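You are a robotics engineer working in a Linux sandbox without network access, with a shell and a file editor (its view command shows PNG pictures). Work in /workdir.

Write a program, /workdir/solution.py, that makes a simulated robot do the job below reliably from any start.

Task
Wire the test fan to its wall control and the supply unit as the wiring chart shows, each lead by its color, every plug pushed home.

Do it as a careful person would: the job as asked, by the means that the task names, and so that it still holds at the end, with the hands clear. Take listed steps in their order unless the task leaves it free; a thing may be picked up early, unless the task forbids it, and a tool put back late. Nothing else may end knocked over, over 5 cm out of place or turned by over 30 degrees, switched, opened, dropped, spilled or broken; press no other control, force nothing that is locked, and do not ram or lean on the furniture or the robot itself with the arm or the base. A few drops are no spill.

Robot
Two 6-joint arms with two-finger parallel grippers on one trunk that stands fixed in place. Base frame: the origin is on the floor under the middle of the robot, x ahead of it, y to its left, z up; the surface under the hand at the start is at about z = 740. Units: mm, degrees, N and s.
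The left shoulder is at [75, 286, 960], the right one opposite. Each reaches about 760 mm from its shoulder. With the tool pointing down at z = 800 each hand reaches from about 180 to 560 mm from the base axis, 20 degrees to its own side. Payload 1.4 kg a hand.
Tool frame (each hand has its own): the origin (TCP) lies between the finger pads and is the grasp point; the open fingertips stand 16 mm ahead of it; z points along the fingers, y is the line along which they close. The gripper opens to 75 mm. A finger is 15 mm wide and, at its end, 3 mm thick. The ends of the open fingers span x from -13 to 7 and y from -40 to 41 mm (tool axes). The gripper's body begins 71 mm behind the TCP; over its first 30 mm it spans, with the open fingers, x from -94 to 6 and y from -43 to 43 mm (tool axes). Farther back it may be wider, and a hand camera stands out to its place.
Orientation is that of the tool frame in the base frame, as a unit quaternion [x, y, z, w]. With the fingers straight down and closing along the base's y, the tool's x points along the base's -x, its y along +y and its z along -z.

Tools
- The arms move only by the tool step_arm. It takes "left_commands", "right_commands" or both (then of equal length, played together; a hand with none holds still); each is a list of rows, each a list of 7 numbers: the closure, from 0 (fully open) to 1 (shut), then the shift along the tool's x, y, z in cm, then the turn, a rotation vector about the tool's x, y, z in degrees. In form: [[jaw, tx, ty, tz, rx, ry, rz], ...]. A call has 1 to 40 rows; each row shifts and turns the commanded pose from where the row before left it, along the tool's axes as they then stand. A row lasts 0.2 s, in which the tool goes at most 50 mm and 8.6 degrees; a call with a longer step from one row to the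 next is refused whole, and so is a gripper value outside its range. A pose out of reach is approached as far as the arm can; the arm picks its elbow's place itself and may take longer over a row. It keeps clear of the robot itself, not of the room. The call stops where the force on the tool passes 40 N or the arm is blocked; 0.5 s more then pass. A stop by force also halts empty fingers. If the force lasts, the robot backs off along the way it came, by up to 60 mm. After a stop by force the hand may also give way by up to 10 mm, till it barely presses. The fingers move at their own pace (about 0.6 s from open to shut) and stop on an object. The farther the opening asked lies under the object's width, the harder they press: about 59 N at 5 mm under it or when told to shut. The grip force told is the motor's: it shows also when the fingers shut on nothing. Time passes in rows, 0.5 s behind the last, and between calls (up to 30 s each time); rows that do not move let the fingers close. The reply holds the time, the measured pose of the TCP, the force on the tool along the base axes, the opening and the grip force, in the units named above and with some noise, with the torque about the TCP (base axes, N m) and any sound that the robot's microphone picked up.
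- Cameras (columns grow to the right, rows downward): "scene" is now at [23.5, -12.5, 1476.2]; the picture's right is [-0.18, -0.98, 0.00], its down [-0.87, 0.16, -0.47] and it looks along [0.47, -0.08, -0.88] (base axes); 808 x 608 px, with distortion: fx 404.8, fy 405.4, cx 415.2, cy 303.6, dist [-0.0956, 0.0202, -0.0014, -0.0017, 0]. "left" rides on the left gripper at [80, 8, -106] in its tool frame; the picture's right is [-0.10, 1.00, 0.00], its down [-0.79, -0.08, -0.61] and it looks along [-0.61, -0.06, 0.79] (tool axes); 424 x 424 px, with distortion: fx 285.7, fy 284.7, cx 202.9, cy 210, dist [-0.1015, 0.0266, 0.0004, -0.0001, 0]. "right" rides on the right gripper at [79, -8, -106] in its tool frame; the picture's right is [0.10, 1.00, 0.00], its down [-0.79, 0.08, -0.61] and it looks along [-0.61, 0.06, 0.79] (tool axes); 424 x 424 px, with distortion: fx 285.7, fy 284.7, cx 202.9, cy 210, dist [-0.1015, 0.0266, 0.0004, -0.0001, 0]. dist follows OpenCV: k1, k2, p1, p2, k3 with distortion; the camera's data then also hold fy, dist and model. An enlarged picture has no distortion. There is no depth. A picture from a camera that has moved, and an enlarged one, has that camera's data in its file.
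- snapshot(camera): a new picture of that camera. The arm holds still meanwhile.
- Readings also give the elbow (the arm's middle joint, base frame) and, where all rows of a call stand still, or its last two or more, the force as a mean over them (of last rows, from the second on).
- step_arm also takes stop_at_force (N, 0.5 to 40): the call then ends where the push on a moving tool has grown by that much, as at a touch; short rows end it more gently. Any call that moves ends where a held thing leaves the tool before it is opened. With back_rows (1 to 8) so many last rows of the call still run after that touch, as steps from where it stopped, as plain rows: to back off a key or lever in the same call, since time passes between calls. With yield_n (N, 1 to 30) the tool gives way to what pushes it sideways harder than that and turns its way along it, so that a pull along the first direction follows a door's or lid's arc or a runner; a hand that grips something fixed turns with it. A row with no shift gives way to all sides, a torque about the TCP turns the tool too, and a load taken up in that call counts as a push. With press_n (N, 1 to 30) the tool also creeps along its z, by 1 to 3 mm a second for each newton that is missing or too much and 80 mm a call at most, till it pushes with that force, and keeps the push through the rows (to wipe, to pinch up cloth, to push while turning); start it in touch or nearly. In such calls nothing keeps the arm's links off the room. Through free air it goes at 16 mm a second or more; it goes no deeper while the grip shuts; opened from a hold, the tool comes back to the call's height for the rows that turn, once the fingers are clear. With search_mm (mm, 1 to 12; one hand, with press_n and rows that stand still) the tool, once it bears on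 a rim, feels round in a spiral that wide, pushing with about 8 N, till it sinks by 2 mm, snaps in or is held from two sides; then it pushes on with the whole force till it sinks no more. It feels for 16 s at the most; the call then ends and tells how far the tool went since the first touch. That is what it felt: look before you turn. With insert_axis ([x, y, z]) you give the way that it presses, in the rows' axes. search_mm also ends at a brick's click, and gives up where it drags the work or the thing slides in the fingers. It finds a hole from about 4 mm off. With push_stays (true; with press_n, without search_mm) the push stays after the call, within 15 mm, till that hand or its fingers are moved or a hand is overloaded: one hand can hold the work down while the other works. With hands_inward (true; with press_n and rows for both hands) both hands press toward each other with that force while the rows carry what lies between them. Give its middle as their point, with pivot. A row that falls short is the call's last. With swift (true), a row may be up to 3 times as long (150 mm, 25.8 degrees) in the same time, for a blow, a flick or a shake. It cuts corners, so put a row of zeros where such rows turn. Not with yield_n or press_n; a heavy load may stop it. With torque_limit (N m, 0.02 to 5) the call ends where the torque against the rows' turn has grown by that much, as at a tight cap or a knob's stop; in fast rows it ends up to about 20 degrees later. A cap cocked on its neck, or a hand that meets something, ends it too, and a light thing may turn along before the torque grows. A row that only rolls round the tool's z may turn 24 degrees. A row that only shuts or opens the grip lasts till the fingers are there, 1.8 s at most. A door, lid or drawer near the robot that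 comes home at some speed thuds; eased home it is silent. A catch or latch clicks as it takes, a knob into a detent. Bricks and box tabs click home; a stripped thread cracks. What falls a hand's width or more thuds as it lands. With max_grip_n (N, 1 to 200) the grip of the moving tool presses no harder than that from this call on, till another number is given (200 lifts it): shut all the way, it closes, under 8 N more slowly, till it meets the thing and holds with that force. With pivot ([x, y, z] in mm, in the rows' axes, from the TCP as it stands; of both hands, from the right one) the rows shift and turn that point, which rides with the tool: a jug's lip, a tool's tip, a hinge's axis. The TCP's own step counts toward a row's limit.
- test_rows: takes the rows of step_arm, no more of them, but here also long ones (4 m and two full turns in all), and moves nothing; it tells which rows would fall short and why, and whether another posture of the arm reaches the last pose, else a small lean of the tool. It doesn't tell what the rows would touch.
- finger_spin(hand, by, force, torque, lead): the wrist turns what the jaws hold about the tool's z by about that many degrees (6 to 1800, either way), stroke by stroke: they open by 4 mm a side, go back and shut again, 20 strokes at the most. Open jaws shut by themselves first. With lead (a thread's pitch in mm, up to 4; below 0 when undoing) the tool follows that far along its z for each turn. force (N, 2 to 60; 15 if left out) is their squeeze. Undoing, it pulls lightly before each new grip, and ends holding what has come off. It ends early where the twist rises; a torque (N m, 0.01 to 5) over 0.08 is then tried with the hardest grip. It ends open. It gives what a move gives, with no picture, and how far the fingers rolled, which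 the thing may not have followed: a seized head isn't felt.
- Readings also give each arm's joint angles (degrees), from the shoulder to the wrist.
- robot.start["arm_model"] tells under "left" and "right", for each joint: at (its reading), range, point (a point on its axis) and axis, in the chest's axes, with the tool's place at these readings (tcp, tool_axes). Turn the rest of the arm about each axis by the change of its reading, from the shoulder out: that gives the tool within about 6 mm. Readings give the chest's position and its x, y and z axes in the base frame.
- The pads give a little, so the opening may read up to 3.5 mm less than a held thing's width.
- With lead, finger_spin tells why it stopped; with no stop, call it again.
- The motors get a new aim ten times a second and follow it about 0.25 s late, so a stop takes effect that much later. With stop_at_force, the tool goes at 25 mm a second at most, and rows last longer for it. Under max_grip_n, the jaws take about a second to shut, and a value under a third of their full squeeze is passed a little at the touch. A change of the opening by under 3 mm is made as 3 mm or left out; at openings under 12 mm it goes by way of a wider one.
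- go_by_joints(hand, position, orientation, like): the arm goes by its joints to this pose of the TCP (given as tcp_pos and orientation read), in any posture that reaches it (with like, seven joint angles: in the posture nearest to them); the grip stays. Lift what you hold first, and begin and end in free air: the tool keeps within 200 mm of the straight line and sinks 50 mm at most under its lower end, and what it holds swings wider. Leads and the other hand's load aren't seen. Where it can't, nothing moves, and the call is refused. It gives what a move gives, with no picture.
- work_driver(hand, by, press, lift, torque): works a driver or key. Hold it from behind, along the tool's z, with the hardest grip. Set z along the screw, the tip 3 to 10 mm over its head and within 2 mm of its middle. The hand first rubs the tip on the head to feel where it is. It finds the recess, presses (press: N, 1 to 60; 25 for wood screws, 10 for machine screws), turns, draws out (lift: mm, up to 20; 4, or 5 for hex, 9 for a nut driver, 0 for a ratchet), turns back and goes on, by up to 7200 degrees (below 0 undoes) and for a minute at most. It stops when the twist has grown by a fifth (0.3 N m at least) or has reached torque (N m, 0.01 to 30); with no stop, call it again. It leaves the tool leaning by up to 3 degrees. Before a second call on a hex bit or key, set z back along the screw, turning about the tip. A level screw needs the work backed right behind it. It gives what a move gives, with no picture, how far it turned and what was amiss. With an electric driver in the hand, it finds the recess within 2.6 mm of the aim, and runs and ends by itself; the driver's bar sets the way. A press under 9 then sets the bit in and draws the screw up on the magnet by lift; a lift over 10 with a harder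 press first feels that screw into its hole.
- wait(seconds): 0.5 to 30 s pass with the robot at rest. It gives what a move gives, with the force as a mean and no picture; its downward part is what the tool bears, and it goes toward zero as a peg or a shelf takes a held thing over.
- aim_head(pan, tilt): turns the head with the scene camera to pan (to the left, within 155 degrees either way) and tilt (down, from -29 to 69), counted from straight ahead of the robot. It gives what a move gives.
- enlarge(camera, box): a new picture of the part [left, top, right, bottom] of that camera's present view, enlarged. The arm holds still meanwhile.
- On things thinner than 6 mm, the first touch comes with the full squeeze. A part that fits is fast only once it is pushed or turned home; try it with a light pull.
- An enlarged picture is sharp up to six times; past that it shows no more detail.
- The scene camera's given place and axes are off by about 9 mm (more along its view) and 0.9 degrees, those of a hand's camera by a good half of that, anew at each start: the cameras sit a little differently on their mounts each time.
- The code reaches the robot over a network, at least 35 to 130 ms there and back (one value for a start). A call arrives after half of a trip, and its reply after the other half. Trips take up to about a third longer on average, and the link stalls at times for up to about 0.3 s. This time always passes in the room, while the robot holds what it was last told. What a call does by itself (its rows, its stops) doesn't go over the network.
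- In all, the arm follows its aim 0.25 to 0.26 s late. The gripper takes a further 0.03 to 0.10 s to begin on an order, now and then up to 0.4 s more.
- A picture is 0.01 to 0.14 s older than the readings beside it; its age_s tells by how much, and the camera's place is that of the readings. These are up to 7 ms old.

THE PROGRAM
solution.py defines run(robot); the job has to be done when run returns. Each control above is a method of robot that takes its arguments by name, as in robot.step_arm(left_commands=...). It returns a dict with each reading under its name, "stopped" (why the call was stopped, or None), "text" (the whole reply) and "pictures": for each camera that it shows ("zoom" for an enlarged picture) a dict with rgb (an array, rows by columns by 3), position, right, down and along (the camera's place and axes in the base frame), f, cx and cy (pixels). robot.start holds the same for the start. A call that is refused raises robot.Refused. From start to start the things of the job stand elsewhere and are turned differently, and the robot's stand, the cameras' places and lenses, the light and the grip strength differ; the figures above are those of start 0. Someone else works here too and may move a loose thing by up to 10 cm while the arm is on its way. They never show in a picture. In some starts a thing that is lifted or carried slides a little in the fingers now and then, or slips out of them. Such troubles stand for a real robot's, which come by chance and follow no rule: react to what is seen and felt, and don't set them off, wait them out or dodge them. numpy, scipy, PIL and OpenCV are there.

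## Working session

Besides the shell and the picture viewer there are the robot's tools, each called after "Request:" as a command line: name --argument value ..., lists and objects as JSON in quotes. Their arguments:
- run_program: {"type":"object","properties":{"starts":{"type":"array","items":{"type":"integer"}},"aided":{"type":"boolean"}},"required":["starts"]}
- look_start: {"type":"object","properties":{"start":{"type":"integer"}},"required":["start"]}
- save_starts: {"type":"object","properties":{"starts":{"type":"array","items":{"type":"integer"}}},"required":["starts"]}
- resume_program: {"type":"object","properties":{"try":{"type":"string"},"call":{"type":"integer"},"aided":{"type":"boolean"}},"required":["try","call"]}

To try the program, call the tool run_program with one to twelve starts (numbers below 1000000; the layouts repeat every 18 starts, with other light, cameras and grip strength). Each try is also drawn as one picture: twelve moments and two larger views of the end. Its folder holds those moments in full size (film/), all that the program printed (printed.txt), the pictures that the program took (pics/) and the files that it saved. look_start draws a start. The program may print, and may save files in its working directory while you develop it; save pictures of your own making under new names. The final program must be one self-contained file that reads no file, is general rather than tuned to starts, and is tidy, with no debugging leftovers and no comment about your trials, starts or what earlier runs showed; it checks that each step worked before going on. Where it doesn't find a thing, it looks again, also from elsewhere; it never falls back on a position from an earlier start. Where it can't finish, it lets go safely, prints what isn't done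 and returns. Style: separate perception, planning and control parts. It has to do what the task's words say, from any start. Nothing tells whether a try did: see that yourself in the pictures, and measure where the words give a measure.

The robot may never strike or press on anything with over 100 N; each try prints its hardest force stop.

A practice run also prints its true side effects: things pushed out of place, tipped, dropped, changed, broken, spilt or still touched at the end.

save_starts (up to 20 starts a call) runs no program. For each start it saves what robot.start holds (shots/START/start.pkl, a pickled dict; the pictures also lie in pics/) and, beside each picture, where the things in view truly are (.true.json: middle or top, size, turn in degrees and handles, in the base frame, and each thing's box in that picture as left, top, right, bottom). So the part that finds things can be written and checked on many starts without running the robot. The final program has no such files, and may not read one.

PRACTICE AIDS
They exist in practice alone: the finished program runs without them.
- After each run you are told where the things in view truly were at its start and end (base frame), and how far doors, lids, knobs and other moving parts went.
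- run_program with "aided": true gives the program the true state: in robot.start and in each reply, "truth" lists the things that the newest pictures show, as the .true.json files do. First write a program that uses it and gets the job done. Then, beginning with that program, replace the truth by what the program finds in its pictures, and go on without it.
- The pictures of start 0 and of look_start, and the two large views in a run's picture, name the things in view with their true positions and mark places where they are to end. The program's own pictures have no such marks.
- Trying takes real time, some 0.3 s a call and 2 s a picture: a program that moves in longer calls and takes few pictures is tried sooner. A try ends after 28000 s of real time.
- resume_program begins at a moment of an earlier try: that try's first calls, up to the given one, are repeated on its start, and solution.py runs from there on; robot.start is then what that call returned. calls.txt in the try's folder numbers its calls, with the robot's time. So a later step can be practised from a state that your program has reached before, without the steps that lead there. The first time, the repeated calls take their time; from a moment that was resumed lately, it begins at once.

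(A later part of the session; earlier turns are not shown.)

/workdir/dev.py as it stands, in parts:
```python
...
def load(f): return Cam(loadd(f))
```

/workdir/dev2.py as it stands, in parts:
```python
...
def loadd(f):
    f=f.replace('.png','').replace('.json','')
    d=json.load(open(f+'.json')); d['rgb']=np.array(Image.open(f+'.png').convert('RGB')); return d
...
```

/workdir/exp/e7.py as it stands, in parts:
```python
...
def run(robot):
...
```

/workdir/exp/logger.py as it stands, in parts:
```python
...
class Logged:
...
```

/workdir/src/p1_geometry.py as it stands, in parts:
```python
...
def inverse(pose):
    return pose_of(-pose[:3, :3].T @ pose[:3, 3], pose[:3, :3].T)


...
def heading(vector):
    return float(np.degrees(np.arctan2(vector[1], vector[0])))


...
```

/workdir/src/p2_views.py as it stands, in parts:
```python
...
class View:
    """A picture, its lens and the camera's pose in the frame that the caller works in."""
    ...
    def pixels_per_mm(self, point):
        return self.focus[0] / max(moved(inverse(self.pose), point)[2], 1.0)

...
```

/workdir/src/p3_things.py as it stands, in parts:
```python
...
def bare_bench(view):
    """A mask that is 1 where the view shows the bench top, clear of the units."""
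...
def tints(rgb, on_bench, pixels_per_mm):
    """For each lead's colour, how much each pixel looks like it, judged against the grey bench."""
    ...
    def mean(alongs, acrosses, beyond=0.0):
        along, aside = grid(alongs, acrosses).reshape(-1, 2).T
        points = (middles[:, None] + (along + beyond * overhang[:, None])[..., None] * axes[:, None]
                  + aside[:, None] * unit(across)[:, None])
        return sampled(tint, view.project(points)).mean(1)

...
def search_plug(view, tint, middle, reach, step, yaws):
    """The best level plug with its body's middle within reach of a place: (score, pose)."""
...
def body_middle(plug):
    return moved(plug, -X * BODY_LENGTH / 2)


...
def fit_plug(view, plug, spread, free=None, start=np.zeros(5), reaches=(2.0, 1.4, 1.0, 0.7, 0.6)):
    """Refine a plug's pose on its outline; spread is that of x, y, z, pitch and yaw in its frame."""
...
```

```bash
cd /workdir && cat src/p5_kinematics.py src/p7_control.py
```

```text
# ======================================================================================
# Planning
# ======================================================================================

FINGERS_DOWN = pose_of(0, np.diag([-1.0, 1.0, -1.0]))


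def grasp(height, tilt=0.0, roll=0.0, yaw=0.0):
    """The heel's pose in the frame of a lying plug or cord whose axis is so high over the bench."""
    return shift(-Z * height) @ turn(Z * yaw) @ turn(X * roll) @ turn(-Y * tilt) @ FINGERS_DOWN


# The hand leans back from the pin far enough to keep its fingers and body off the units.
PLUG_TILT, PLUG_HOLD = 40.0, shift(-X * 23.0)
PLUG_GRASP = PLUG_HOLD @ grasp(BODY_RADIUS, PLUG_TILT)


class Kinematics:
    """One arm's joints for poses of its heel in the base frame, from the robot's own model."""
    STIFFNESS = np.radians([80e3, 80e3, 80e3, 10e3, 10e3, 10e3])  # N mm a degree
    GREATEST_LEAD = 32.0  # a joint much farther behind its command counts as blocked

    def __init__(self, start, hand):
        model, used = start["arm_model"][hand], [0, 1, 3, 4, 5, 6]
        chest = Z * start["chest position"][2]
        self.limits, self.home = np.array(model["range"])[used], np.array(model["at"])[used]
        self.points, self.axes = np.array(model["point"])[used] + chest, unit(model["axis"])[used]
        axes = Rotation.from_matrix(np.transpose(model["tool_axes"])).as_matrix()
        self.heel = pose_of(model["tcp"] + chest, axes) @ shift(HEEL)
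        square = np.array([0.0, 0, 90, 90, 90, 0])
        (self.heel, self.points, self.axes), self.home = self.chain(square), square
        wrist = np.r_[self.points[5, :2], self.points[4, 2]]
        self.wrist, self.drop = moved(inverse(self.heel), wrist), self.points[3, 2] - wrist[2]
        self.upper_arm, self.forearm = np.diff(self.points[1:4, ::2], axis=0)

    def chain(self, joints):
        """The heel's pose, and a point and the axis of each joint, at these joint angles."""
        pose, points, axes = np.eye(4), [], []
        for point, axis, angle in zip(self.points, self.axes, joints - self.home):
            points.append(moved(pose, point))
            axes.append(pose[:3, :3] @ axis)
            pose = pose @ nudge(np.r_[0, 0, 0, axis * angle], point)
        return pose @ self.heel, np.array(points), np.array(axes)

    def slopes(self, joints):
        """The heel's shift and turn (rows) for a degree of each joint (columns)."""
        heel, points, axes = self.chain(joints)
        return np.hstack([np.radians(np.cross(axes, heel[:3, 3] - points)), axes]).T

    def joints(self, heels):
        """The joint angles for one pose or many; out of reach, the elbow is past its limit."""
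        x, y, z = np.moveaxis(heels[..., :3, :3] @ self.wrist + heels[..., :3, 3], -1, 0)
        x, y = x - self.points[0, 0], y - self.points[0, 1]
        swing = np.arctan2(y, x)
        ahead, left, up = np.moveaxis(heels[..., :3, :3] @ FINGERS_DOWN[:3, :3], (-2, -1), (0, 1))
        ahead, left = np.cos(swing) * ahead + np.sin(swing) * left, np.cos(swing) * left - np.sin(swing) * ahead
        pitch, roll = np.arctan2(ahead[2], up[2]), np.arctan2(left[0], left[1])
        side = -np.arcsin(np.clip(left[2], -1, 1))
        out = np.hypot(x, y) - self.points[1, 0] + self.points[0, 0] + self.drop * np.sin(pitch)
        rise = z - self.points[1, 2] + self.drop * np.cos(pitch)
        upper, fore = length(self.upper_arm), length(self.forearm)
        bend = np.arccos(np.clip((out ** 2 + rise ** 2 - upper ** 2 - fore ** 2) / (2 * upper * fore), -1, 1))
        shoulder = np.arctan2(out, rise) - np.arctan2(fore * np.sin(bend), upper + fore * np.cos(bend))
        elbow = bend - np.arctan2(*self.forearm) + np.pi / 2
        return np.degrees(np.stack([swing * self.axes[0, 2], shoulder, elbow, np.pi + pitch - shoulder - elbow,
                                    np.pi / 2 + side * self.axes[4, 0], roll * self.axes[5, 2]], -1))

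    def pushing(self, heel, force, point):
        """The command under which the soft joints hold this pose while its point pushes with the force."""
        joints = self.joints(heel)
        slopes = self.slopes(joints)
        torques = np.degrees(force @ slopes[:3]) + np.cross(heel[:3, :3] @ point, force) @ slopes[3:]
        lead = torques / self.STIFFNESS
        return self.chain(joints + lead / max(1, np.abs(lead).max() / self.GREATEST_LEAD))[0]

    def leeway(self, joints):
        """How many degrees the joints keep from the nearest of their limits."""
        return np.minimum(joints - self.limits[:, 0], self.limits[:, 1] - joints).min(-1)


class Calibration:
    """Where an arm's heel truly is in the bench frame: its reading, with learnt corrections.

    The corrections are an offset for each joint and a shift of the whole arm. A steady part is
    kept from sighting to sighting; a passing part, from play and flex, is found anew each time.
    """
    STEADY = np.diag(np.r_[1.2, 1.2, 1.2, 2.5, 2.5, 2.5, 10, 10, 10] ** 2)
    PASSING = np.diag(np.r_[0.15, 0.2, 0.2, 0.4, 0.4, 0.4, 0.5, 0.5, 0.5] ** 2)

    def __init__(self, kinematics):
        self.kinematics, self.base = kinematics, np.eye(4)
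        self.steady, self.passing, self.doubt = np.zeros(9), np.zeros(9), self.STEADY.copy()

    def offset(self, reading, corrections):
        joints = self.kinematics.joints(reading)
        chain = self.kinematics.chain
        return shift(corrections[6:]) @ chain(joints + corrections[:6])[0] @ inverse(chain(joints)[0])

    def true_pose(self, reading):
        return self.base @ self.offset(reading, self.steady + self.passing) @ reading

    def reading_for(self, pose):
        reading = wanted = inverse(self.base) @ pose
        for _ in range(3):
            reading = inverse(self.offset(reading, self.steady + self.passing)) @ wanted
        return reading

    def learn(self, reading, pose, spread, lasting=True):
        """Take in a sighting of the heel; spread is that of its shift and turn along the bench's axes."""
        expected = self.base @ self.offset(reading, self.steady) @ reading
        miss = np.r_[pose[:3, 3] - expected[:3, 3], turn_of(pose @ inverse(expected))]
        slopes = np.hstack([self.kinematics.slopes(self.kinematics.joints(reading) + self.steady[:6]), np.eye(6, 3)])
        slopes = np.kron(np.eye(2), self.base[:3, :3]) @ slopes
        doubt = self.doubt * lasting
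        gain = slopes.T @ np.linalg.inv(slopes @ (doubt + self.PASSING) @ slopes.T + np.diag(np.square(spread)))
        self.steady += doubt @ gain @ miss
        self.passing = self.PASSING @ gain @ miss
        self.doubt -= doubt @ gain @ slopes @ doubt


# ======================================================================================
# Control
# ======================================================================================

class Trouble(Exception):
    """A step didn't work out."""


class Link:
    """The robot, with its latest readings."""

    def __init__(self, robot):
        self.robot, self.reading = robot, robot.start

    def step(self, **arguments):
        self.reading = self.robot.step_arm(**arguments)

    def picture(self, camera, box=None):
        if box is None:
            return self.robot.snapshot(camera=camera)["pictures"][camera]
        return self.robot.enlarge(camera=camera, box=box)["pictures"]["zoom"]


class Arm:
    """One arm with its gripper and camera. Poses are the heel's true ones, in the bench frame."""

    def __init__(self, link, hand):
        self.link, self.hand = link, hand
        self.kinematics = Kinematics(link.reading, hand)
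        self.calibration = Calibration(self.kinematics)
        self.command, self.closure = self.reading, 0.0
        self.lens = View(link.reading["pictures"][hand])
        self.mount = self.lens.pose = inverse(self.reading) @ self.lens.given_pose

    @property
    def reading(self):
        position, orientation = (self.link.reading[f"{self.hand}_{name}"] for name in ("tcp_pos", "orientation"))
        return pose_of(position, Rotation.from_quat(orientation).as_matrix()) @ shift(HEEL)

    @property
    def pose(self):
        return self.calibration.true_pose(self.reading)

    @property
    def lag(self):
        """How far the command lies beyond the reading, along the bench's axes."""
        return self.calibration.base[:3, :3] @ (self.command - self.reading)[:3, 3]

    @property
    def opening(self):
        return self.link.reading[f"{self.hand}_width"]

    def look(self, around=None):
        """A new view of the hand camera, enlarged around these points, and its mask of the fingers."""
        self.lens.pose = self.pose @ self.mount
        view = View(self.link.picture(self.hand, None if around is None else self.lens.box_around(around)), self.lens.pose)
        return view, beside_fingers(view, self.pose, self.opening)

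    def rows(self, commands):
        tcps = [pose @ shift(-HEEL) for pose in [self.command, *commands]]
        steps = [inverse(before) @ after for before, after in zip(tcps, tcps[1:])]
        return {f"{self.hand}_commands": [np.r_[self.closure, step[:3, 3] / 10, turn_of(step)].tolist()
                                          for step in steps]}

    def send(self, commands):
        """Play commands, one a row; they are poses as the motors would read them."""
        for first in range(0, len(commands), 40):
            part = commands[first:first + 40]
            self.link.step(**self.rows(part))
            reply = self.link.reading
            if reply["stopped"] or "out of reach" in reply["text"]:
                self.command = self.reading
                raise Trouble(f"the {self.hand} arm didn't get there: {reply['stopped'] or 'out of reach'}")
            self.command = part[-1]

    def move(self, *poses, speed=30.0):
        """Go through the poses in straight lines, at so many millimetres a row."""
        commands = [self.command]
        for pose in poses:
            commands += straight_path(commands[-1], self.calibration.reading_for(pose), speed, 7.0)
        self.send(commands[1:])

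    def move_by(self, way, speed=4.0):
        """Shift the command, so that the lead it has against the joints' friction is kept."""
        goal = shift(way @ self.calibration.base[:3, :3]) @ self.command
        self.send(straight_path(self.command, goal, speed, 7.0))

    def settle(self, pose, tolerance):
        """Go to a pose nearby and make up for what the joints' friction holds back."""
        self.move(pose, speed=10)
        for _ in range(3):
            miss = pose[:3, 3] - self.pose[:3, 3]
            if length(miss) > tolerance:
                self.move_by(0.8 * miss)

    def push(self, pose, force, point):
        """Hold a pose while this point of the heel frame pushes with a force."""
        goal = self.kinematics.pushing(self.calibration.reading_for(pose), force @ self.calibration.base[:3, :3], point)
        self.send(straight_path(self.command, goal, 20, 5, at_least=2))

    def open_to(self, opening):
        self.closure = 1 - opening / FULL_OPENING
        self.send([self.command] * 2)
```

```bash
cd /workdir && cat src/p8_skills.py exp/e7.py exp/logger.py dev2.py tools.py
```

```text
PLUG_WIDTHS = (8.5, 12.3)  # the opening that the gripper reads on a plug alone
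SEEN_WELL, SEEN_ROUGHLY = (0.2, 0.1, 0.1, 0.3, 0.3, 0.3), (0.5, 0.5, 0.5, 0.3, 1.0, 0.3)
FELT_HEIGHT = (1e3, 1e3, 0.5, 1e3, 1e3, 1e3)


def take_bearings(arm, reach):
    """Learn from the sockets in view where the hand truly is, up to reach from where it is thought."""
    correction = find_sockets(*arm.look(), reach)
    if correction is None:
        raise Trouble(f"the {arm.hand} hand's camera doesn't find the sockets")
    arm.calibration.learn(arm.reading, correction @ arm.pose, SEEN_ROUGHLY)


def touch_down(arm):
    """Lower the hand from just over the bench till its fingertips rest on it."""
    arm.move_by(-Z * (arm.pose[2, 3] + arm.lag[2] + 5))
    for _ in range(5):
        height = arm.pose[2, 3]
        arm.move_by(-Z * 2.5)
        if arm.lag[2] < -6 and height - arm.pose[2, 3] < 1.0:
            return
    raise Trouble("the fingertips don't meet the bench")


def plug_in_hand(arm, sideways=0.4):
    """The pose, in the heel frame, of the plug between the fingers."""
    nominal = arm.pose @ inverse(PLUG_GRASP)
    view, _ = arm.look(box_corners(body_middle(nominal), (24, 15, 15)))
    plug = fit_plug_in_hand(view, beside_fingers(view, arm.pose, arm.opening, 0.2), nominal, sideways)
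    if plug is None:
        raise Trouble("no plug shows between the fingers")
    return inverse(arm.pose) @ plug


def take_plug(arm, colour, plug):
    """From over a lying plug, take it in the grasp for plugging in."""
    for height, reach, swing in ((55, 30, 24), (18, 12, 6)):
        arm.move(shift(Z * height) @ plug @ PLUG_GRASP, speed=20)
        plug = sight_plug(*arm.look(box_corners(body_middle(plug), (50, 50, 20))), colour, plug, reach, swing)
        if plug is None:
            raise Trouble(f"the {colour} plug isn't where it was seen")
    goal = plug @ PLUG_GRASP
    for _ in range(3):
        arm.settle(shift(Z * 6) @ goal, 1.5)
        touch_down(arm)
        seen = arm.pose @ plug_in_hand(arm, sideways=5.2) @ PLUG_GRASP
        miss = (seen[:3, 3] - arm.pose[:3, 3]) * (1, 1, 0)
        if abs(miss @ plug[:3, 0]) < 2.5:
            break
        goal = pose_of(arm.pose[:3, 3] + miss, goal[:3, :3])
        arm.move_by(Z * 14, speed=7)
    arm.open_to(0)
    if not PLUG_WIDTHS[0] < arm.opening < PLUG_WIDTHS[1]:
        raise Trouble(f"the fingers didn't close on the {colour} plug alone")


class Insertion:
    """Putting the plug in an arm's hand into a socket, watched by that hand's camera."""
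    AIMS = ((0, 0), (0, 2.2), (0, -2.2), (2.2, 0), (-2.2, 0), (0, 4), (0, -4))
    FEELING_FORCE, SURELY_IN = 4.5, 6.0

    def __init__(self, arm, socket, taken):
        self.arm, self.socket, self.taken = arm, socket, taken
        self.plug = plug_in_hand(arm)

    @property
    def pin(self):
        return moved(self.plug, X * PIN_LENGTH)

    @property
    def tip(self):
        """The pin's tip, counted from the socket's mouth."""
        return moved(self.arm.pose, self.pin) - SOCKETS[self.socket]

    @property
    def sight(self):
        """The way from the camera to the pin's tip, for a millimetre into the socket."""
        way = moved(inverse(self.plug), self.arm.mount[:3, 3]) - X * PIN_LENGTH
        return way / way[0]

    @property
    def spot(self):
        """The place on the unit's face that the pin's tip covers in the camera's view."""
        return self.tip - self.sight * self.tip[0]

    def pose_with_tip(self, tip, lean=(0, 0, 0)):
        return shift(SOCKETS[self.socket] + tip) @ turn(lean) @ shift(-X * PIN_LENGTH) @ inverse(self.plug)

    def watch(self):
        """Correct the hand's pose by the rings around the socket."""
        arm, sockets = self.arm, sockets_near(self.socket, 3)
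        if arm.opening < PLUG_WIDTHS[0]:
            raise Trouble("the plug slipped out of the fingers")
        view, free = arm.look(np.concatenate([box_corners(centre, (1, 15, 15)) for centre in SOCKETS[sockets]]))
        free *= view.beside(map(plug_solid, [arm.pose @ self.plug, *map(shift, SOCKETS[list(self.taken)])]))
        correction = track_sockets(view, free, sockets)
        if correction is not None:
            arm.calibration.learn(arm.reading, correction @ arm.pose, SEEN_WELL, lasting=False)

    def approach(self):
        """Bring the pin to the socket along the camera's line of sight, where its distance doesn't matter."""
        self.arm.move(self.pose_with_tip(-22 * self.sight), self.pose_with_tip(-13 * self.sight), speed=8)
        self.plug = plug_in_hand(self.arm)
        for _ in range(16):
            self.watch()
            if self.tip[0] > 3 or (self.arm.lag[0] > 5 and self.tip[0] > -8):
                return
            advance = 3.0 if self.tip[0] < -7 else 2.0 if length(self.spot) < 2 else 0.7
            self.arm.move_by(advance * self.sight - 0.7 * self.spot)
        raise Trouble("the pin doesn't reach the socket")

    def feel_for_hole(self):
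        """Steer the pin over the ring under a light push, till it sinks or is held from the sides."""
        touched, aims, sideways = self.tip[0], [np.r_[0, aim] for aim in self.AIMS], 0.6
        for _ in range(24):
            before, way = self.spot, aims[0] - self.spot
            if self.tip[0] > 3 and length(way) < 2.5:
                way = np.zeros(3)
            self.arm.push(self.pose_with_tip(self.tip + way), X * self.FEELING_FORCE + sideways * unit(way), self.pin)
            self.watch()
            if self.tip[0] > min(self.SURELY_IN, touched + 4.5) or sideways > 3.5:
                return True
            if (aims[0] - self.spot) @ unit(way) < 0.5 and way.any():
                aims, sideways = aims[1:], max(0.6, sideways - 0.6)
            elif (self.spot - before) @ unit(way) < 0.5:
                sideways += 0.6
            if not aims:
                break
        return False

    def press_home(self):
        """Push straight, harder and harder and at last with a wiggle, till the plug snaps in."""
        wiggles = [(0, 3, 0), (0, -3, 0), (0, 0, 3), (0, 0, -3), (0, 6, 0), (0, -6, 0)]
        for force, lean in [(force, (0, 0, 0)) for force in (11, 16, 19, 22, 25)] + [(28, lean) for lean in wiggles]:
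            self.arm.push(self.pose_with_tip(self.tip, lean), X * force, self.pin)
            if "snap" in str(self.arm.link.reading.get("heard")):
                return True
            self.watch()
        return False

    def ease_off(self):
        for share in (0.7, 1.0):
            path = straight_path(self.arm.command, self.arm.reading, 20, 5, at_least=2)
            self.arm.send(path[:int(np.ceil(share * len(path)))])



def grip(tilt,back=21.5):
    return shift([-back,0,-6])@turn(-Y*tilt)@FINGERS_DOWN
def find_bench(link):
    v=View(link.picture('scene')); g=guess_benches(v)[0]
    v.pose=inverse(g)@v.given_pose
    z=View(link.picture('scene',v.box_around(box_corners(SOCKETS.mean(0),(30,300,60))))); z.pose=v.pose
    S=list(range(10)); free=np.ones(z.rgb.shape[:2],np.float32); piv=SOCKETS.mean(0); sight=unit(piv-z.pose[:3,3])
    ch=[np.r_[moved(nudge(np.r_[sight*d,0,0,a],LABEL_CENTRE),piv)-piv,0,0,a] for a in np.arange(-5,5.1,0.5) for d in(-10,0,10)]
    fit=fit_rings(z,S,free,search_rings(z,S,free,18,ch),[20,20,10,.7,.7,5])
    print('bench',rings_seen(fit))
    base=fitted_bench(S,fit)@inverse(g); v.pose=base@v.given_pose
    return base,v
def true_plug(L,colour,near,base):
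    T=[t for t in L.truth if t['name']==colour+' lead plug']
    t=min(T,key=lambda t:length(moved(base,t['centre'])-near))
    e=[t for t in L.truth if t['name']==colour+' test lead'][0]['corners']
    e=min(e,key=lambda e:length(np.subtract(e,t['centre'])))
    return t,e
TILT=40
TAKEN=[]
def one(L,link,arm,sv,base,colour,plug,k,off):
    h=arm.hand; G=PLUG_GRASP; lookpose=shift(SOCKETS[k]+(-45,0,45))@G
    arm.closure=1-26/75
    def truth():
        T=[t for t in L.truth if t['name']==colour+' lead plug']
        t=min(T,key=lambda t:length(t['centre']-arm.reading[:3,3])) if T else None
        return t and (np.int32(t['centre']).tolist(),t['tilt'])
    class I(Insertion):
        def watch(s):
            Insertion.watch(s); print(' ',len(L.log),'d %.1f'%s.tip[0],s.spot[1:].round(1),'lag %.0f'%arm.lag[0],truth())
    try:
        if not arm.calibration.steady.any():
            arm.move(shift((-20,0,60))@lookpose,shift((-20,0,25))@lookpose); take_bearings(arm,35)
        arm.move(shift(Z*150)@plug@G)
        take_plug(arm,colour,plug); print('took',len(L.log),arm.pose[2,3])
        arm.move(shift(Z*70)@arm.pose,shift((-40,0,20))@lookpose,lookpose,speed=20); take_bearings(arm,14)
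        i=I(arm,k,TAKEN); print('held',(G@i.plug)[:3,3],turn_of(G@i.plug))
        i.approach(); print('held',(G@i.plug)[:3,3],turn_of(G@i.plug))
        f=i.feel_for_hole(); print('felt',f)
        if f: f=i.press_home()
        print('RESULT',colour,k,f); i.ease_off()
        if f: TAKEN.append(k)
    except Trouble as e: print('RESULT',colour,k,len(L.log),e)
    arm.open_to(26); arm.move(shift((-30,0,50))@arm.pose,speed=15); arm.look(); print(truth())
    arm.move(shift((-20,0,60))@arm.pose,PARK[h])
PARK={}
WIRING='green white black black red blue blue white red green'.split()
def run(robot):
    L=Logged(robot); link=Link(L); arms={h:Arm(link,h) for h in HANDS}
    try:
        for h,s in(('right',-1),('left',1)):
            a=arms[h]; a.mount=fit_camera_mount(a.lens,a.opening); PARK[h]=a.kinematics.chain(np.array([0,-45,105,80,90,0.]))[0]; a.move(PARK[h])
        base,sv=find_bench(link); print(inverse(base)[:3,3])
        for h in HANDS: arms[h].calibration.base=base; PARK[h]=base@PARK[h]
        for colour in('black','blue','red','white','green'):
            link.picture('scene'); opts=[]
            for yy in(-30,-470): link.picture('scene',sv.box_around(box_corners((-120,yy,0),(160,250,1))))
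            link.picture('scene')
            for side in(1,-1):
                t,e=true_plug(L,colour,[0,side*2000,0],base); c=moved(base,t['centre']); c[2]=6
                plug=level_pose(c,heading(np.subtract(t['centre'],e)))@shift(X*12)
                if max(c[0],moved(plug,-X*150)[0])>-60 or c[1]<-630 or c[0]<-260: continue
                for h in HANDS:
                    for k in range(10):
                        K=arms[h].kinematics
                        if WIRING[k]==colour: opts.append((min(K.leeway(K.joints(inverse(base)@p@grip(TILT))) for p in(plug,shift(Z*150)@plug,shift(SOCKETS[k]+(30,0,0)))),h,k,plug))
            opts=[o for o in opts if abs(o[0]-11.76)>.1]
            if not opts: continue
            m,h,k,plug=max(opts,key=lambda o:o[0]); print('=====',colour,m,h,k,plug[:3,3])
            if m>5: one(L,link,arms[h],sv,base,colour,plug,k,(0,0))
    except Exception: _tb.print_exc()
    L.save(); print(' \n'*3000)

import pickle as _pickle, time as _time, traceback as _tb
np.set_printoptions(precision=2,suppress=True,linewidth=200)
class Logged:
    def __init__(s,robot): s._r=robot; s.start=robot.start; s.Refused=robot.Refused; s.log=[]; s.truth=robot.start.get('truth')
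    def __getattr__(s,name):
        def f(**k):
            r=getattr(s._r,name)(**k)
            if 'truth' in r: s.truth=r['truth']
            s.log.append((name,k,{a:(b if a!='pictures' else {c:{x:y for x,y in d.items() if x!='rgb'} for c,d in b.items()}) for a,b in r.items()},None))
            return r
        return f
    def save(s): _pickle.dump(s.log,open('log.pkl','wb'))
import sys,glob,os,pickle,json,time; sys.path.insert(0,"/workdir")
for _f in sorted(glob.glob('/workdir/src/p*.py')): exec(compile(open(_f).read(),_f,'exec'))
from PIL import Image
from tools import montage
np.set_printoptions(precision=2,suppress=True,linewidth=170)
def loadd(f):
    f=f.replace('.png','').replace('.json','')
    d=json.load(open(f+'.json')); d['rgb']=np.array(Image.open(f+'.png').convert('RGB')); return d
def rpose(r,h): return pose_of(r[h+'_tcp_pos'],Rotation.from_quat(r[h+'_orientation']).as_matrix())
def dots(im,px,col,r=0):
    for p in np.reshape(px,(-1,2)):
        if r: cv2.circle(im,(int(round(p[0])),int(round(p[1]))),r,col,1)
        elif 0<=round(p[0])<im.shape[1] and 0<=round(p[1])<im.shape[0]: im[int(round(p[1])),int(round(p[0]))]=col
def oldlog(d):
    L=pickle.load(open(d+'/log.pkl','rb')); fs=[f for f in sorted(glob.glob(d+'/pics/*.png')) if '/000_' not in f]; r=None;k=0
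    for i,(n,kw,rep,cmd) in enumerate(L):
        if 'left_tcp_pos' in rep: r=rep
        if n in('snapshot','enlarge'): yield fs[k],kw['camera'],r,cmd; k+=1
if os.path.exists('/workdir/pics/m.png'): os.remove('/workdir/pics/m.png')
def mount_of(s,h):
    st=pickle.load(open(f'/workdir/shots/{s}/start.pkl','rb'))
    v=View(st['pictures'][h]); v.pose=inverse(rpose(st,h)@shift(HEEL))@v.given_pose
    return fit_camera_mount(v,st[h+'_width'])
def up(v,k=2,gain=1):
    return cv2.resize(np.clip(v.rgb*float(gain),0,255).astype(np.uint8),None,fx=k,fy=k,interpolation=cv2.INTER_CUBIC)
import sys
from PIL import Image, ImageDraw
def montage(files,out,cols=2,scale=1.0,label=True):
    ims=[Image.open(f).convert('RGB') if isinstance(f,str) else Image.fromarray(f) for f in files]
    w=int(max(i.width for i in ims)*scale);h=int(max(i.height for i in ims)*scale)
    rows=(len(ims)+cols-1)//cols
    W=Image.new('RGB',(w*cols,h*rows))
    for k,i in enumerate(ims):
        i=i.resize((int(i.width*scale),int(i.height*scale)),Image.LANCZOS)
        if label and isinstance(files[k],str): ImageDraw.Draw(i).text((3,3),files[k].split('/')[-1],fill=(255,0,255))
        W.paste(i,(w*(k%cols),h*(k//cols)))
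    W.save(out)
if __name__=='__main__':
    montage(sys.argv[4:],sys.argv[1],int(sys.argv[2]),float(sys.argv[3]))
```

```bash
cd /workdir && ls runs | tail -20 && ls runs/012_start5 && ls runs/012_start5/pics | head -30 && cat runs/012_start5/printed.txt | grep -v '^ *$' | head -120
```

```text
004_start3
004_start4
004_start5
004_start9
005_start0
006_start0
006_start14
007_start0
008_start0
008_start14
008_start5
008_start7
009_start5
010_start14
011_start5
012_start10
012_start14
012_start5
012_start7
012_start8
calls.txt
film
film.png
log.pkl
pics
printed.txt
solution.py
000_left.json
000_left.png
000_right.json
000_right.png
000_scene.json
000_scene.png
003_scene.json
003_scene.png
004_zoom.json
004_zoom.png
005_scene.json
005_scene.png
006_zoom.json
006_zoom.png
007_zoom.json
007_zoom.png
008_scene.json
008_scene.png
010_right.json
010_right.png
014_zoom.json
014_zoom.png
016_zoom.json
016_zoom.png
020_right.json
020_right.png
022_scene.json
022_scene.png
023_zoom.json
023_zoom.png
bench [1. 1. 1. 1. 1. 1. 1. 1. 1. 1.]
[533.46 238.38 737.95]
===== black 18.688233767401243 right 3 [-143.82 -137.98    6.  ]
numpy/_core/fromnumeric.py:3860: RuntimeWarning: Mean of empty slice.
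  return _methods._mean(a, axis=axis, dtype=dtype,
numpy/_core/_methods.py:144: RuntimeWarning: invalid value encountered in divide
  ret = ret.dtype.type(ret / rcount)
solution.py:421: RuntimeWarning: invalid value encountered in cast
  ground = cv2.medianBlur(grey.astype(np.uint8), min(int(22 * pixels_per_mm), 120) * 2 + 1)
numpy/_core/_methods.py:136: RuntimeWarning: invalid value encountered in divide
  ret = um.true_divide(
RESULT black 3 15 the black plug isn't where it was seen
([398, 87, 746], 89)
===== red 49.20904054139434 left 4 [-148.47 -413.56    6.  ]
RESULT red 4 32 the red plug isn't where it was seen
([393, -166, 746], 90)
===== white 4.6839822782607 right 1 [-172.77 -529.1     6.  ]
===== green 18.011668740499204 left 0 [-132.04  110.2     6.  ]
took 63 3.2613571714994123
held [-0.72  0.21 -0.26] [-0.    0.11 -0.02]
  69 d -15.5 [0.6 0.8] lag 2 ([504, 236, 789], 92)
  71 d -12.8 [ 0.3 -0.2] lag 3 ([507, 235, 787], 92)
  73 d -9.9 [-0.2 -0.3] lag 3 ([510, 235, 786], 92)
  75 d -6.4 [ 0.6 -0. ] lag 2 ([513, 235, 786], 92)
  77 d -4.6 [ 0.3 -0.2] lag 2 ([515, 235, 785], 92)
  79 d -1.8 [-0.1  0.4] lag 1 ([518, 234, 785], 92)
  81 d 0.7 [-0.5  0.5] lag 1 ([520, 234, 784], 92)
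  83 d 1.5 [0.2 0.2] lag 2 ([521, 235, 784], 92)
  85 d 2.3 [0.2 0.4] lag 3 ([522, 235, 784], 92)
  87 d 3.2 [0.2 0.5] lag 4 ([523, 235, 784], 92)
held [-0.46  0.2  -0.25] [ 0.   -0.02  0.33]
  89 d 3.9 [0.2 0.6] lag 32 ([524, 235, 784], 92)
  91 d 3.7 [0.2 0.6] lag 33 ([524, 235, 784], 92)
  93 d 3.4 [0.3 0.6] lag 33 ([524, 235, 784], 92)
  95 d 3.4 [0.4 0.7] lag 33 ([524, 235, 784], 92)
  97 d 3.7 [0.3 0.7] lag 33 ([524, 235, 784], 92)
  99 d 3.6 [0.2 0.6] lag 33 ([524, 235, 784], 92)
felt True
  101 d 7.2 [0.3 3.5] lag 71 ([527, 235, 785], 89)
  103 d 8.9 [0.4 4.5] lag 100 ([528, 235, 786], 88)
  105 d 9.0 [0.4 4.5] lag 116 ([529, 235, 786], 87)
  107 d 8.9 [0.4 4.6] lag 128 ([529, 235, 786], 87)
RESULT green 0 108 the left arm didn't get there: stopped in row 2 (left hand): the arm was blocked; the commanded pose is now the measured one
([529, 235, 785], 89)
```

View /workdir/start0/pics/000_scene.png

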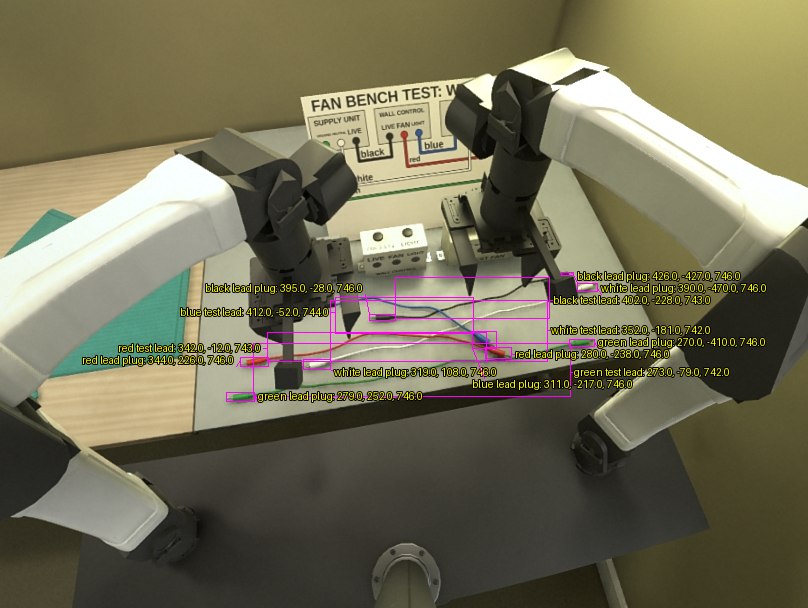

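```bash
cd /workdir && for s in 14 7 8 10; do echo == $s; grep -v '^ *$' runs/012_start$s/printed.txt | grep -E 'RESULT|=====|Mean of|took'; done; grep -v '^ *$' runs/012_start14/printed.txt | sed -n 1,200p | grep -A40 '===== green' | tail -22
```

```text
== 14
===== blue 46.307160625341616 left 5 [ -83.32 -478.17    6.  ]
RESULT blue 5 19 the blue plug isn't where it was seen
===== red 57.306738433722174 left 4 [-144.41 -458.45    6.  ]
RESULT red 4 30 the red plug isn't where it was seen
===== white 50.742197460402735 left 7 [-133.56 -538.5     6.  ]
RESULT white 7 43 the white plug isn't where it was seen
===== green 24.887539242912567 left 0 [-110.9  114.6    6. ]
took 69 0.5255538537219309
RESULT green 0 116 the left arm didn't get there: stopped in row 2 (left hand): the arm was blocked; the commanded pose is now the measured one
== 7
===== black 50.82305099381733 right 3 [ -59.03 -102.02    6.  ]
took 21 -1.0263513140299665
RESULT black 3 True
===== blue 60.31611881852212 right 5 [-86.52 -73.75   6.  ]
took 69 -1.8175987740344226
RESULT blue 5 True
===== red 51.588850937614694 left 4 [-143.72 -430.84    6.  ]
RESULT red 4 113 the red plug isn't where it was seen
===== white 47.55877698672434 right 7 [-116.09   43.06    6.  ]
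RESULT white 7 126 the white plug isn't where it was seen
===== green 51.13630462985482 right 9 [-235.62   50.36    6.  ]
took 159 4.437082690866873
RESULT green 9 204 the right arm didn't get there: stopped in row 2 (right hand): the arm was blocked; the commanded pose is now the measured one
== 8
===== black 55.15931176566852 right 3 [-127.73 -117.04    6.  ]
took 36 1.0036536147881634
RESULT black 3 True
===== red 59.913600038224715 left 4 [-143.39 -427.77    6.  ]
RESULT red 4 112 the red plug isn't where it was seen
===== white 27.486808928326937 right 7 [ -77.77 -590.6     6.  ]
RESULT white 7 123 the white plug isn't where it was seen
===== green 49.30686461858794 left 0 [-219.99 -537.72    6.  ]
took 161 7.734292569928698
RESULT green 0 206 the left arm didn't get there: stopped in row 2 (left hand): the arm was blocked; the commanded pose is now the measured one
== 10
===== red 8.321474726261997 left 4 [-93.11  26.55   6.  ]
took 44 5.009961957388555
RESULT red 4 True
===== white 44.63157383688494 right 7 [-183.85  -46.89    6.  ]
took 113 4.512012017812481
RESULT white 7 True
  81 d -5.8 [-0.2 -0. ] lag 1 ([412, 285, 786], 91)
  83 d -3.2 [-0.3  0.4] lag 1 ([415, 285, 786], 91)
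  85 d -1.5 [0.4 0.1] lag 1 ([417, 286, 785], 91)
  87 d 0.4 [ 0.4 -0.2] lag 1 ([419, 286, 784], 91)
  89 d 1.8 [ 0.4 -0.2] lag 2 ([420, 286, 784], 91)
  91 d 1.8 [ 0.3 -0.6] lag 4 ([420, 286, 784], 91)
  93 d 2.0 [ 0.4 -0.8] lag 6 ([420, 286, 784], 91)
held [-0.01  0.41 -0.46] [0.   0.45 0.19]
  95 d 3.8 [0.3 0.9] lag 32 ([422, 285, 785], 91)
  97 d 4.1 [0.4 1. ] lag 31 ([422, 285, 785], 91)
  99 d 4.1 [0.4 1. ] lag 31 ([423, 285, 785], 91)
  101 d 4.2 [0.4 1.1] lag 31 ([423, 285, 785], 91)
  103 d 4.3 [0.4 1.1] lag 31 ([423, 285, 785], 91)
  105 d 4.3 [0.4 1.1] lag 31 ([423, 285, 785], 91)
  107 d 4.2 [0.5 1.1] lag 31 ([423, 285, 785], 91)
felt True
  109 d 8.7 [0.7 4.5] lag 66 ([427, 285, 786], 87)
  111 d 9.8 [0.7 4.6] lag 93 ([428, 285, 786], 87)
  113 d 9.9 [0.6 4.6] lag 107 ([428, 285, 786], 87)
  115 d 9.8 [0.7 4.6] lag 118 ([428, 285, 786], 87)
RESULT green 0 116 the left arm didn't get there: stopped in row 2 (left hand): the arm was blocked; the commanded pose is now the measured one
([428, 285, 785], 90)
```

```bash
cd /workdir && cat >> dev2.py <<'EOF'
class Replay:
    """plays a logged run back to the program"""
    class Refused(Exception): pass
    class End(BaseException): pass
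    def __init__(s,d,stop=None):
        s.d=d; s.L=pickle.load(open(d+'/log.pkl','rb')); s.i=0; s.stop=stop
        if os.path.exists(d+'/start.pkl'): s.start=pickle.load(open(d+'/start.pkl','rb'))
        else: s.start=pickle.load(open('/workdir/shots/%s/start.pkl'%d.split('start')[-1],'rb'))
        s.fs=[f for f in sorted(glob.glob(d+'/pics/*.png'),key=lambda f:int(os.path.basename(f).split('_')[0])) if '/000_' not in f]; s.k=0
    def __getattr__(s,name):
        def f(**k):
            if s.i>=len(s.L) or s.i==s.stop: raise Replay.End()
            n,kw,rep,_=s.L[s.i]; s.i+=1
            if n!=name: print('replay diverges at',s.i,n,name); raise Replay.End()
            if rep is None: raise s.Refused('logged refusal')
            rep=dict(rep)
            if n in('snapshot','enlarge'):
                s.file=s.fs[s.k]; s.k+=1
                rep['pictures']={c:dict(d,rgb=np.array(Image.open(s.file).convert('RGB'))) for c,d in rep['pictures'].items()}
            return rep
        return f
EOF
cat > /tmp/a.py <<'EOF'
exec(open('/workdir/dev2.py').read())
exec(open('/workdir/exp/logger.py').read()); exec(open('/workdir/exp/e7.py').read())
Logged.save=lambda s:None
cases=[]
_sp=sight_plug
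def sight_plug(view,free,colour,expected,reach,swing):
    r=_sp(view,free,colour,expected,reach,swing); cases.append((R.file,view.pose,free,colour,expected,reach,swing,r)); return r
import io,contextlib
for s in(5,14,7,8,10):
    R=Replay(f'/workdir/runs/012_start{s}')
    with contextlib.redirect_stdout(io.StringIO()) as o:
        try: run(R)
        except Replay.End: pass
    print(s,R.i,len(R.L))
pickle.dump(cases,open('/workdir/exp/sight_cases.pkl','wb'))
for f,pose,free,colour,expected,reach,swing,r in cases:
    view=View(loadd(f),pose); middle=body_middle(expected); ob=(free*bare_bench(view))>0.5
    tint = tints(view.rgb, ob, view.pixels_per_mm(middle))[colour] * free
    yaws = heading(expected[:3, 0]) + np.arange(-swing, swing + 1, 6)
    score, plug = search_plug(view, tint, middle, reach, 2.0, yaws)
    p2, fit = fit_plug(view, plug, [4, 3, 0.6, 0.5, 5], free)
    print(f[-28:],colour,r is not None,'ob %.2f'%ob.mean(),'score %.2f sup %.2f'%(score,fit.support),(inverse(expected)@plug)[:3,3],fit.values)
EOF
python3 /tmp/a.py 2>&1 | grep -v -i warn
```

```text
  return _methods._mean(a, axis=axis, dtype=dtype,
  ret = ret.dtype.type(ret / rcount)
  ground = cv2.medianBlur(grey.astype(np.uint8), min(int(22 * pixels_per_mm), 120) * 2 + 1)
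  ret = um.true_divide(
5 112 112
14 120 120
7 208 208
8 210 210
10 168 168
012_start5/pics/014_zoom.png black True ob 0.81 score 0.99 sup 0.47 [20.57  9.84  0.  ] [ 0.04 -0.73  0.04  0.05 -0.8 ]
012_start5/pics/016_zoom.png black False ob 0.00 score nan sup 0.26 [-5.67 14.56  0.  ] [-0.23 -0.24  0.17 -0.25  4.29]
012_start5/pics/035_zoom.png red False ob 0.77 score 1.00 sup 0.42 [ 10. -12.   0.] [-0.38 -0.53  0.12  0.08 -2.81]
012_start5/pics/051_zoom.png green True ob 0.63 score 1.00 sup 0.83 [11.74  6.49  0.  ] [-2.03 -0.1   0.47 -0.54  0.35]
012_start5/pics/054_zoom.png green True ob 0.69 score 0.99 sup 0.92 [2.   0.07 0.  ] [-2.53 -0.67  0.34 -0.96  0.15]
12_start14/pics/018_zoom.png blue True ob 0.75 score 1.00 sup 0.50 [16.87 -5.95  0.  ] [-0.85 -0.17  0.04  0.4   0.07]
12_start14/pics/020_zoom.png blue False ob 0.75 score 0.99 sup 0.45 [ 8.43 -2.99  0.  ] [ 0.21 -0.19  0.24 -0.07  0.88]
12_start14/pics/034_zoom.png red False ob 0.71 score 1.00 sup 0.45 [17.12 -7.94  0.  ] [-0.18 -0.03  0.44  0.08 -0.38]
12_start14/pics/047_zoom.png white True ob 0.68 score 1.00 sup 0.46 [22. -8.  0.] [-1.35 -0.57 -0.35 -0.07 -1.55]
12_start14/pics/049_zoom.png white False ob 0.71 score 0.41 sup 0.43 [-12.13   3.14   0.  ] [0.46 0.04 0.01 0.21 0.54]
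12_start14/pics/061_zoom.png green True ob 0.58 score 0.97 sup 0.51 [ 8.49 11.66  0.  ] [ 1.55  1.05 -0.68  0.01 -0.67]
12_start14/pics/064_zoom.png green True ob 0.65 score 1.00 sup 0.89 [-2.    0.06  0.  ] [-1.78  0.1  -0.16  0.26 -0.38]
012_start7/pics/015_zoom.png black True ob 0.68 score 1.00 sup 0.50 [  4.98 -11.63   0.  ] [ 0.2  -0.55 -0.54  0.33 -0.27]
012_start7/pics/017_zoom.png black True ob 0.68 score 0.97 sup 0.88 [-4.16  1.64  0.  ] [ 0.05 -0.34 -0.95  0.4   0.34]
012_start7/pics/070_zoom.png blue True ob 0.74 score 1.00 sup 0.73 [ 6.79 -2.43  0.  ] [-1.03  0.23 -0.52  0.44  1.4 ]
012_start7/pics/072_zoom.png blue True ob 0.75 score 1.00 sup 0.80 [ 4.34 -1.08  0.  ] [-2.1  -0.16 -0.91 -0.11  0.54]
012_start7/pics/129_zoom.png red False ob 0.85 score 0.86 sup 0.39 [26.25  5.55  0.  ] [-1.26 -0.48  0.05 -0.06  0.42]
012_start7/pics/142_zoom.png white True ob 0.74 score 1.00 sup 0.79 [13.48 -7.89  0.  ] [-5.02  1.02  1.32 -0.59  1.95]
012_start7/pics/144_zoom.png white False ob 0.74 score 0.75 sup 0.36 [ 8.19 -0.94  0.  ] [ 1.74 -0.01  0.21 -0.02 -0.61]
012_start7/pics/156_zoom.png green True ob 0.52 score 1.00 sup 0.72 [18.76 -8.    0.  ] [-2.46  0.24  0.28 -0.32 -0.09]
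012_start7/pics/159_zoom.png green True ob 0.67 score 1.00 sup 0.49 [8.64 2.3  0.  ] [-1.46 -0.3  -0.15  0.35  0.45]
012_start8/pics/014_zoom.png black True ob 0.81 score 0.99 sup 0.67 [27.82 -4.63  0.  ] [ 0.51 -0.43 -0.17 -0.16  5.06]
012_start8/pics/016_zoom.png black True ob 0.78 score 1.00 sup 0.84 [-3.9  4.1  0. ] [ 1.12  0.27 -1.14 -0.12  1.13]
012_start8/pics/126_zoom.png red False ob 0.81 score 1.00 sup 0.45 [-7.97  0.66  0.  ] [-1.16 -0.46  0.17 -0.23 -0.72]
012_start8/pics/138_zoom.png white False ob 0.77 score 0.94 sup 0.29 [-11.18  -6.25   0.  ] [ 0.33  0.5  -0.   -0.02  1.2 ]
012_start8/pics/151_zoom.png green True ob 0.61 score 1.00 sup 0.56 [-2. -2.  0.] [-1.52  0.36  0.2   0.03 -0.11]
012_start8/pics/153_zoom.png green True ob 0.68 score 0.99 sup 0.53 [4.   0.01 0.  ] [-0.27  0.59 -0.17  0.36 -0.49]
12_start10/pics/022_zoom.png red True ob 0.76 score 1.00 sup 0.79 [ 8.75 14.81  0.  ] [-3.23  0.42  0.39  0.2   1.19]
12_start10/pics/024_zoom.png red True ob 0.77 score 1.00 sup 0.53 [10.11 -1.34  0.  ] [-3.86 -0.15  0.88  0.08 -0.  ]
12_start10/pics/109_zoom.png white True ob 0.81 score 1.00 sup 0.78 [ 8.88 16.77  0.  ] [-2.22  0.29  0.49  0.07 -0.86]
12_start10/pics/111_zoom.png white True ob 0.76 score 0.87 sup 0.68 [ 1.68 -2.28  0.  ] [ 1.39  0.74  0.37 -0.45  2.58]
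```

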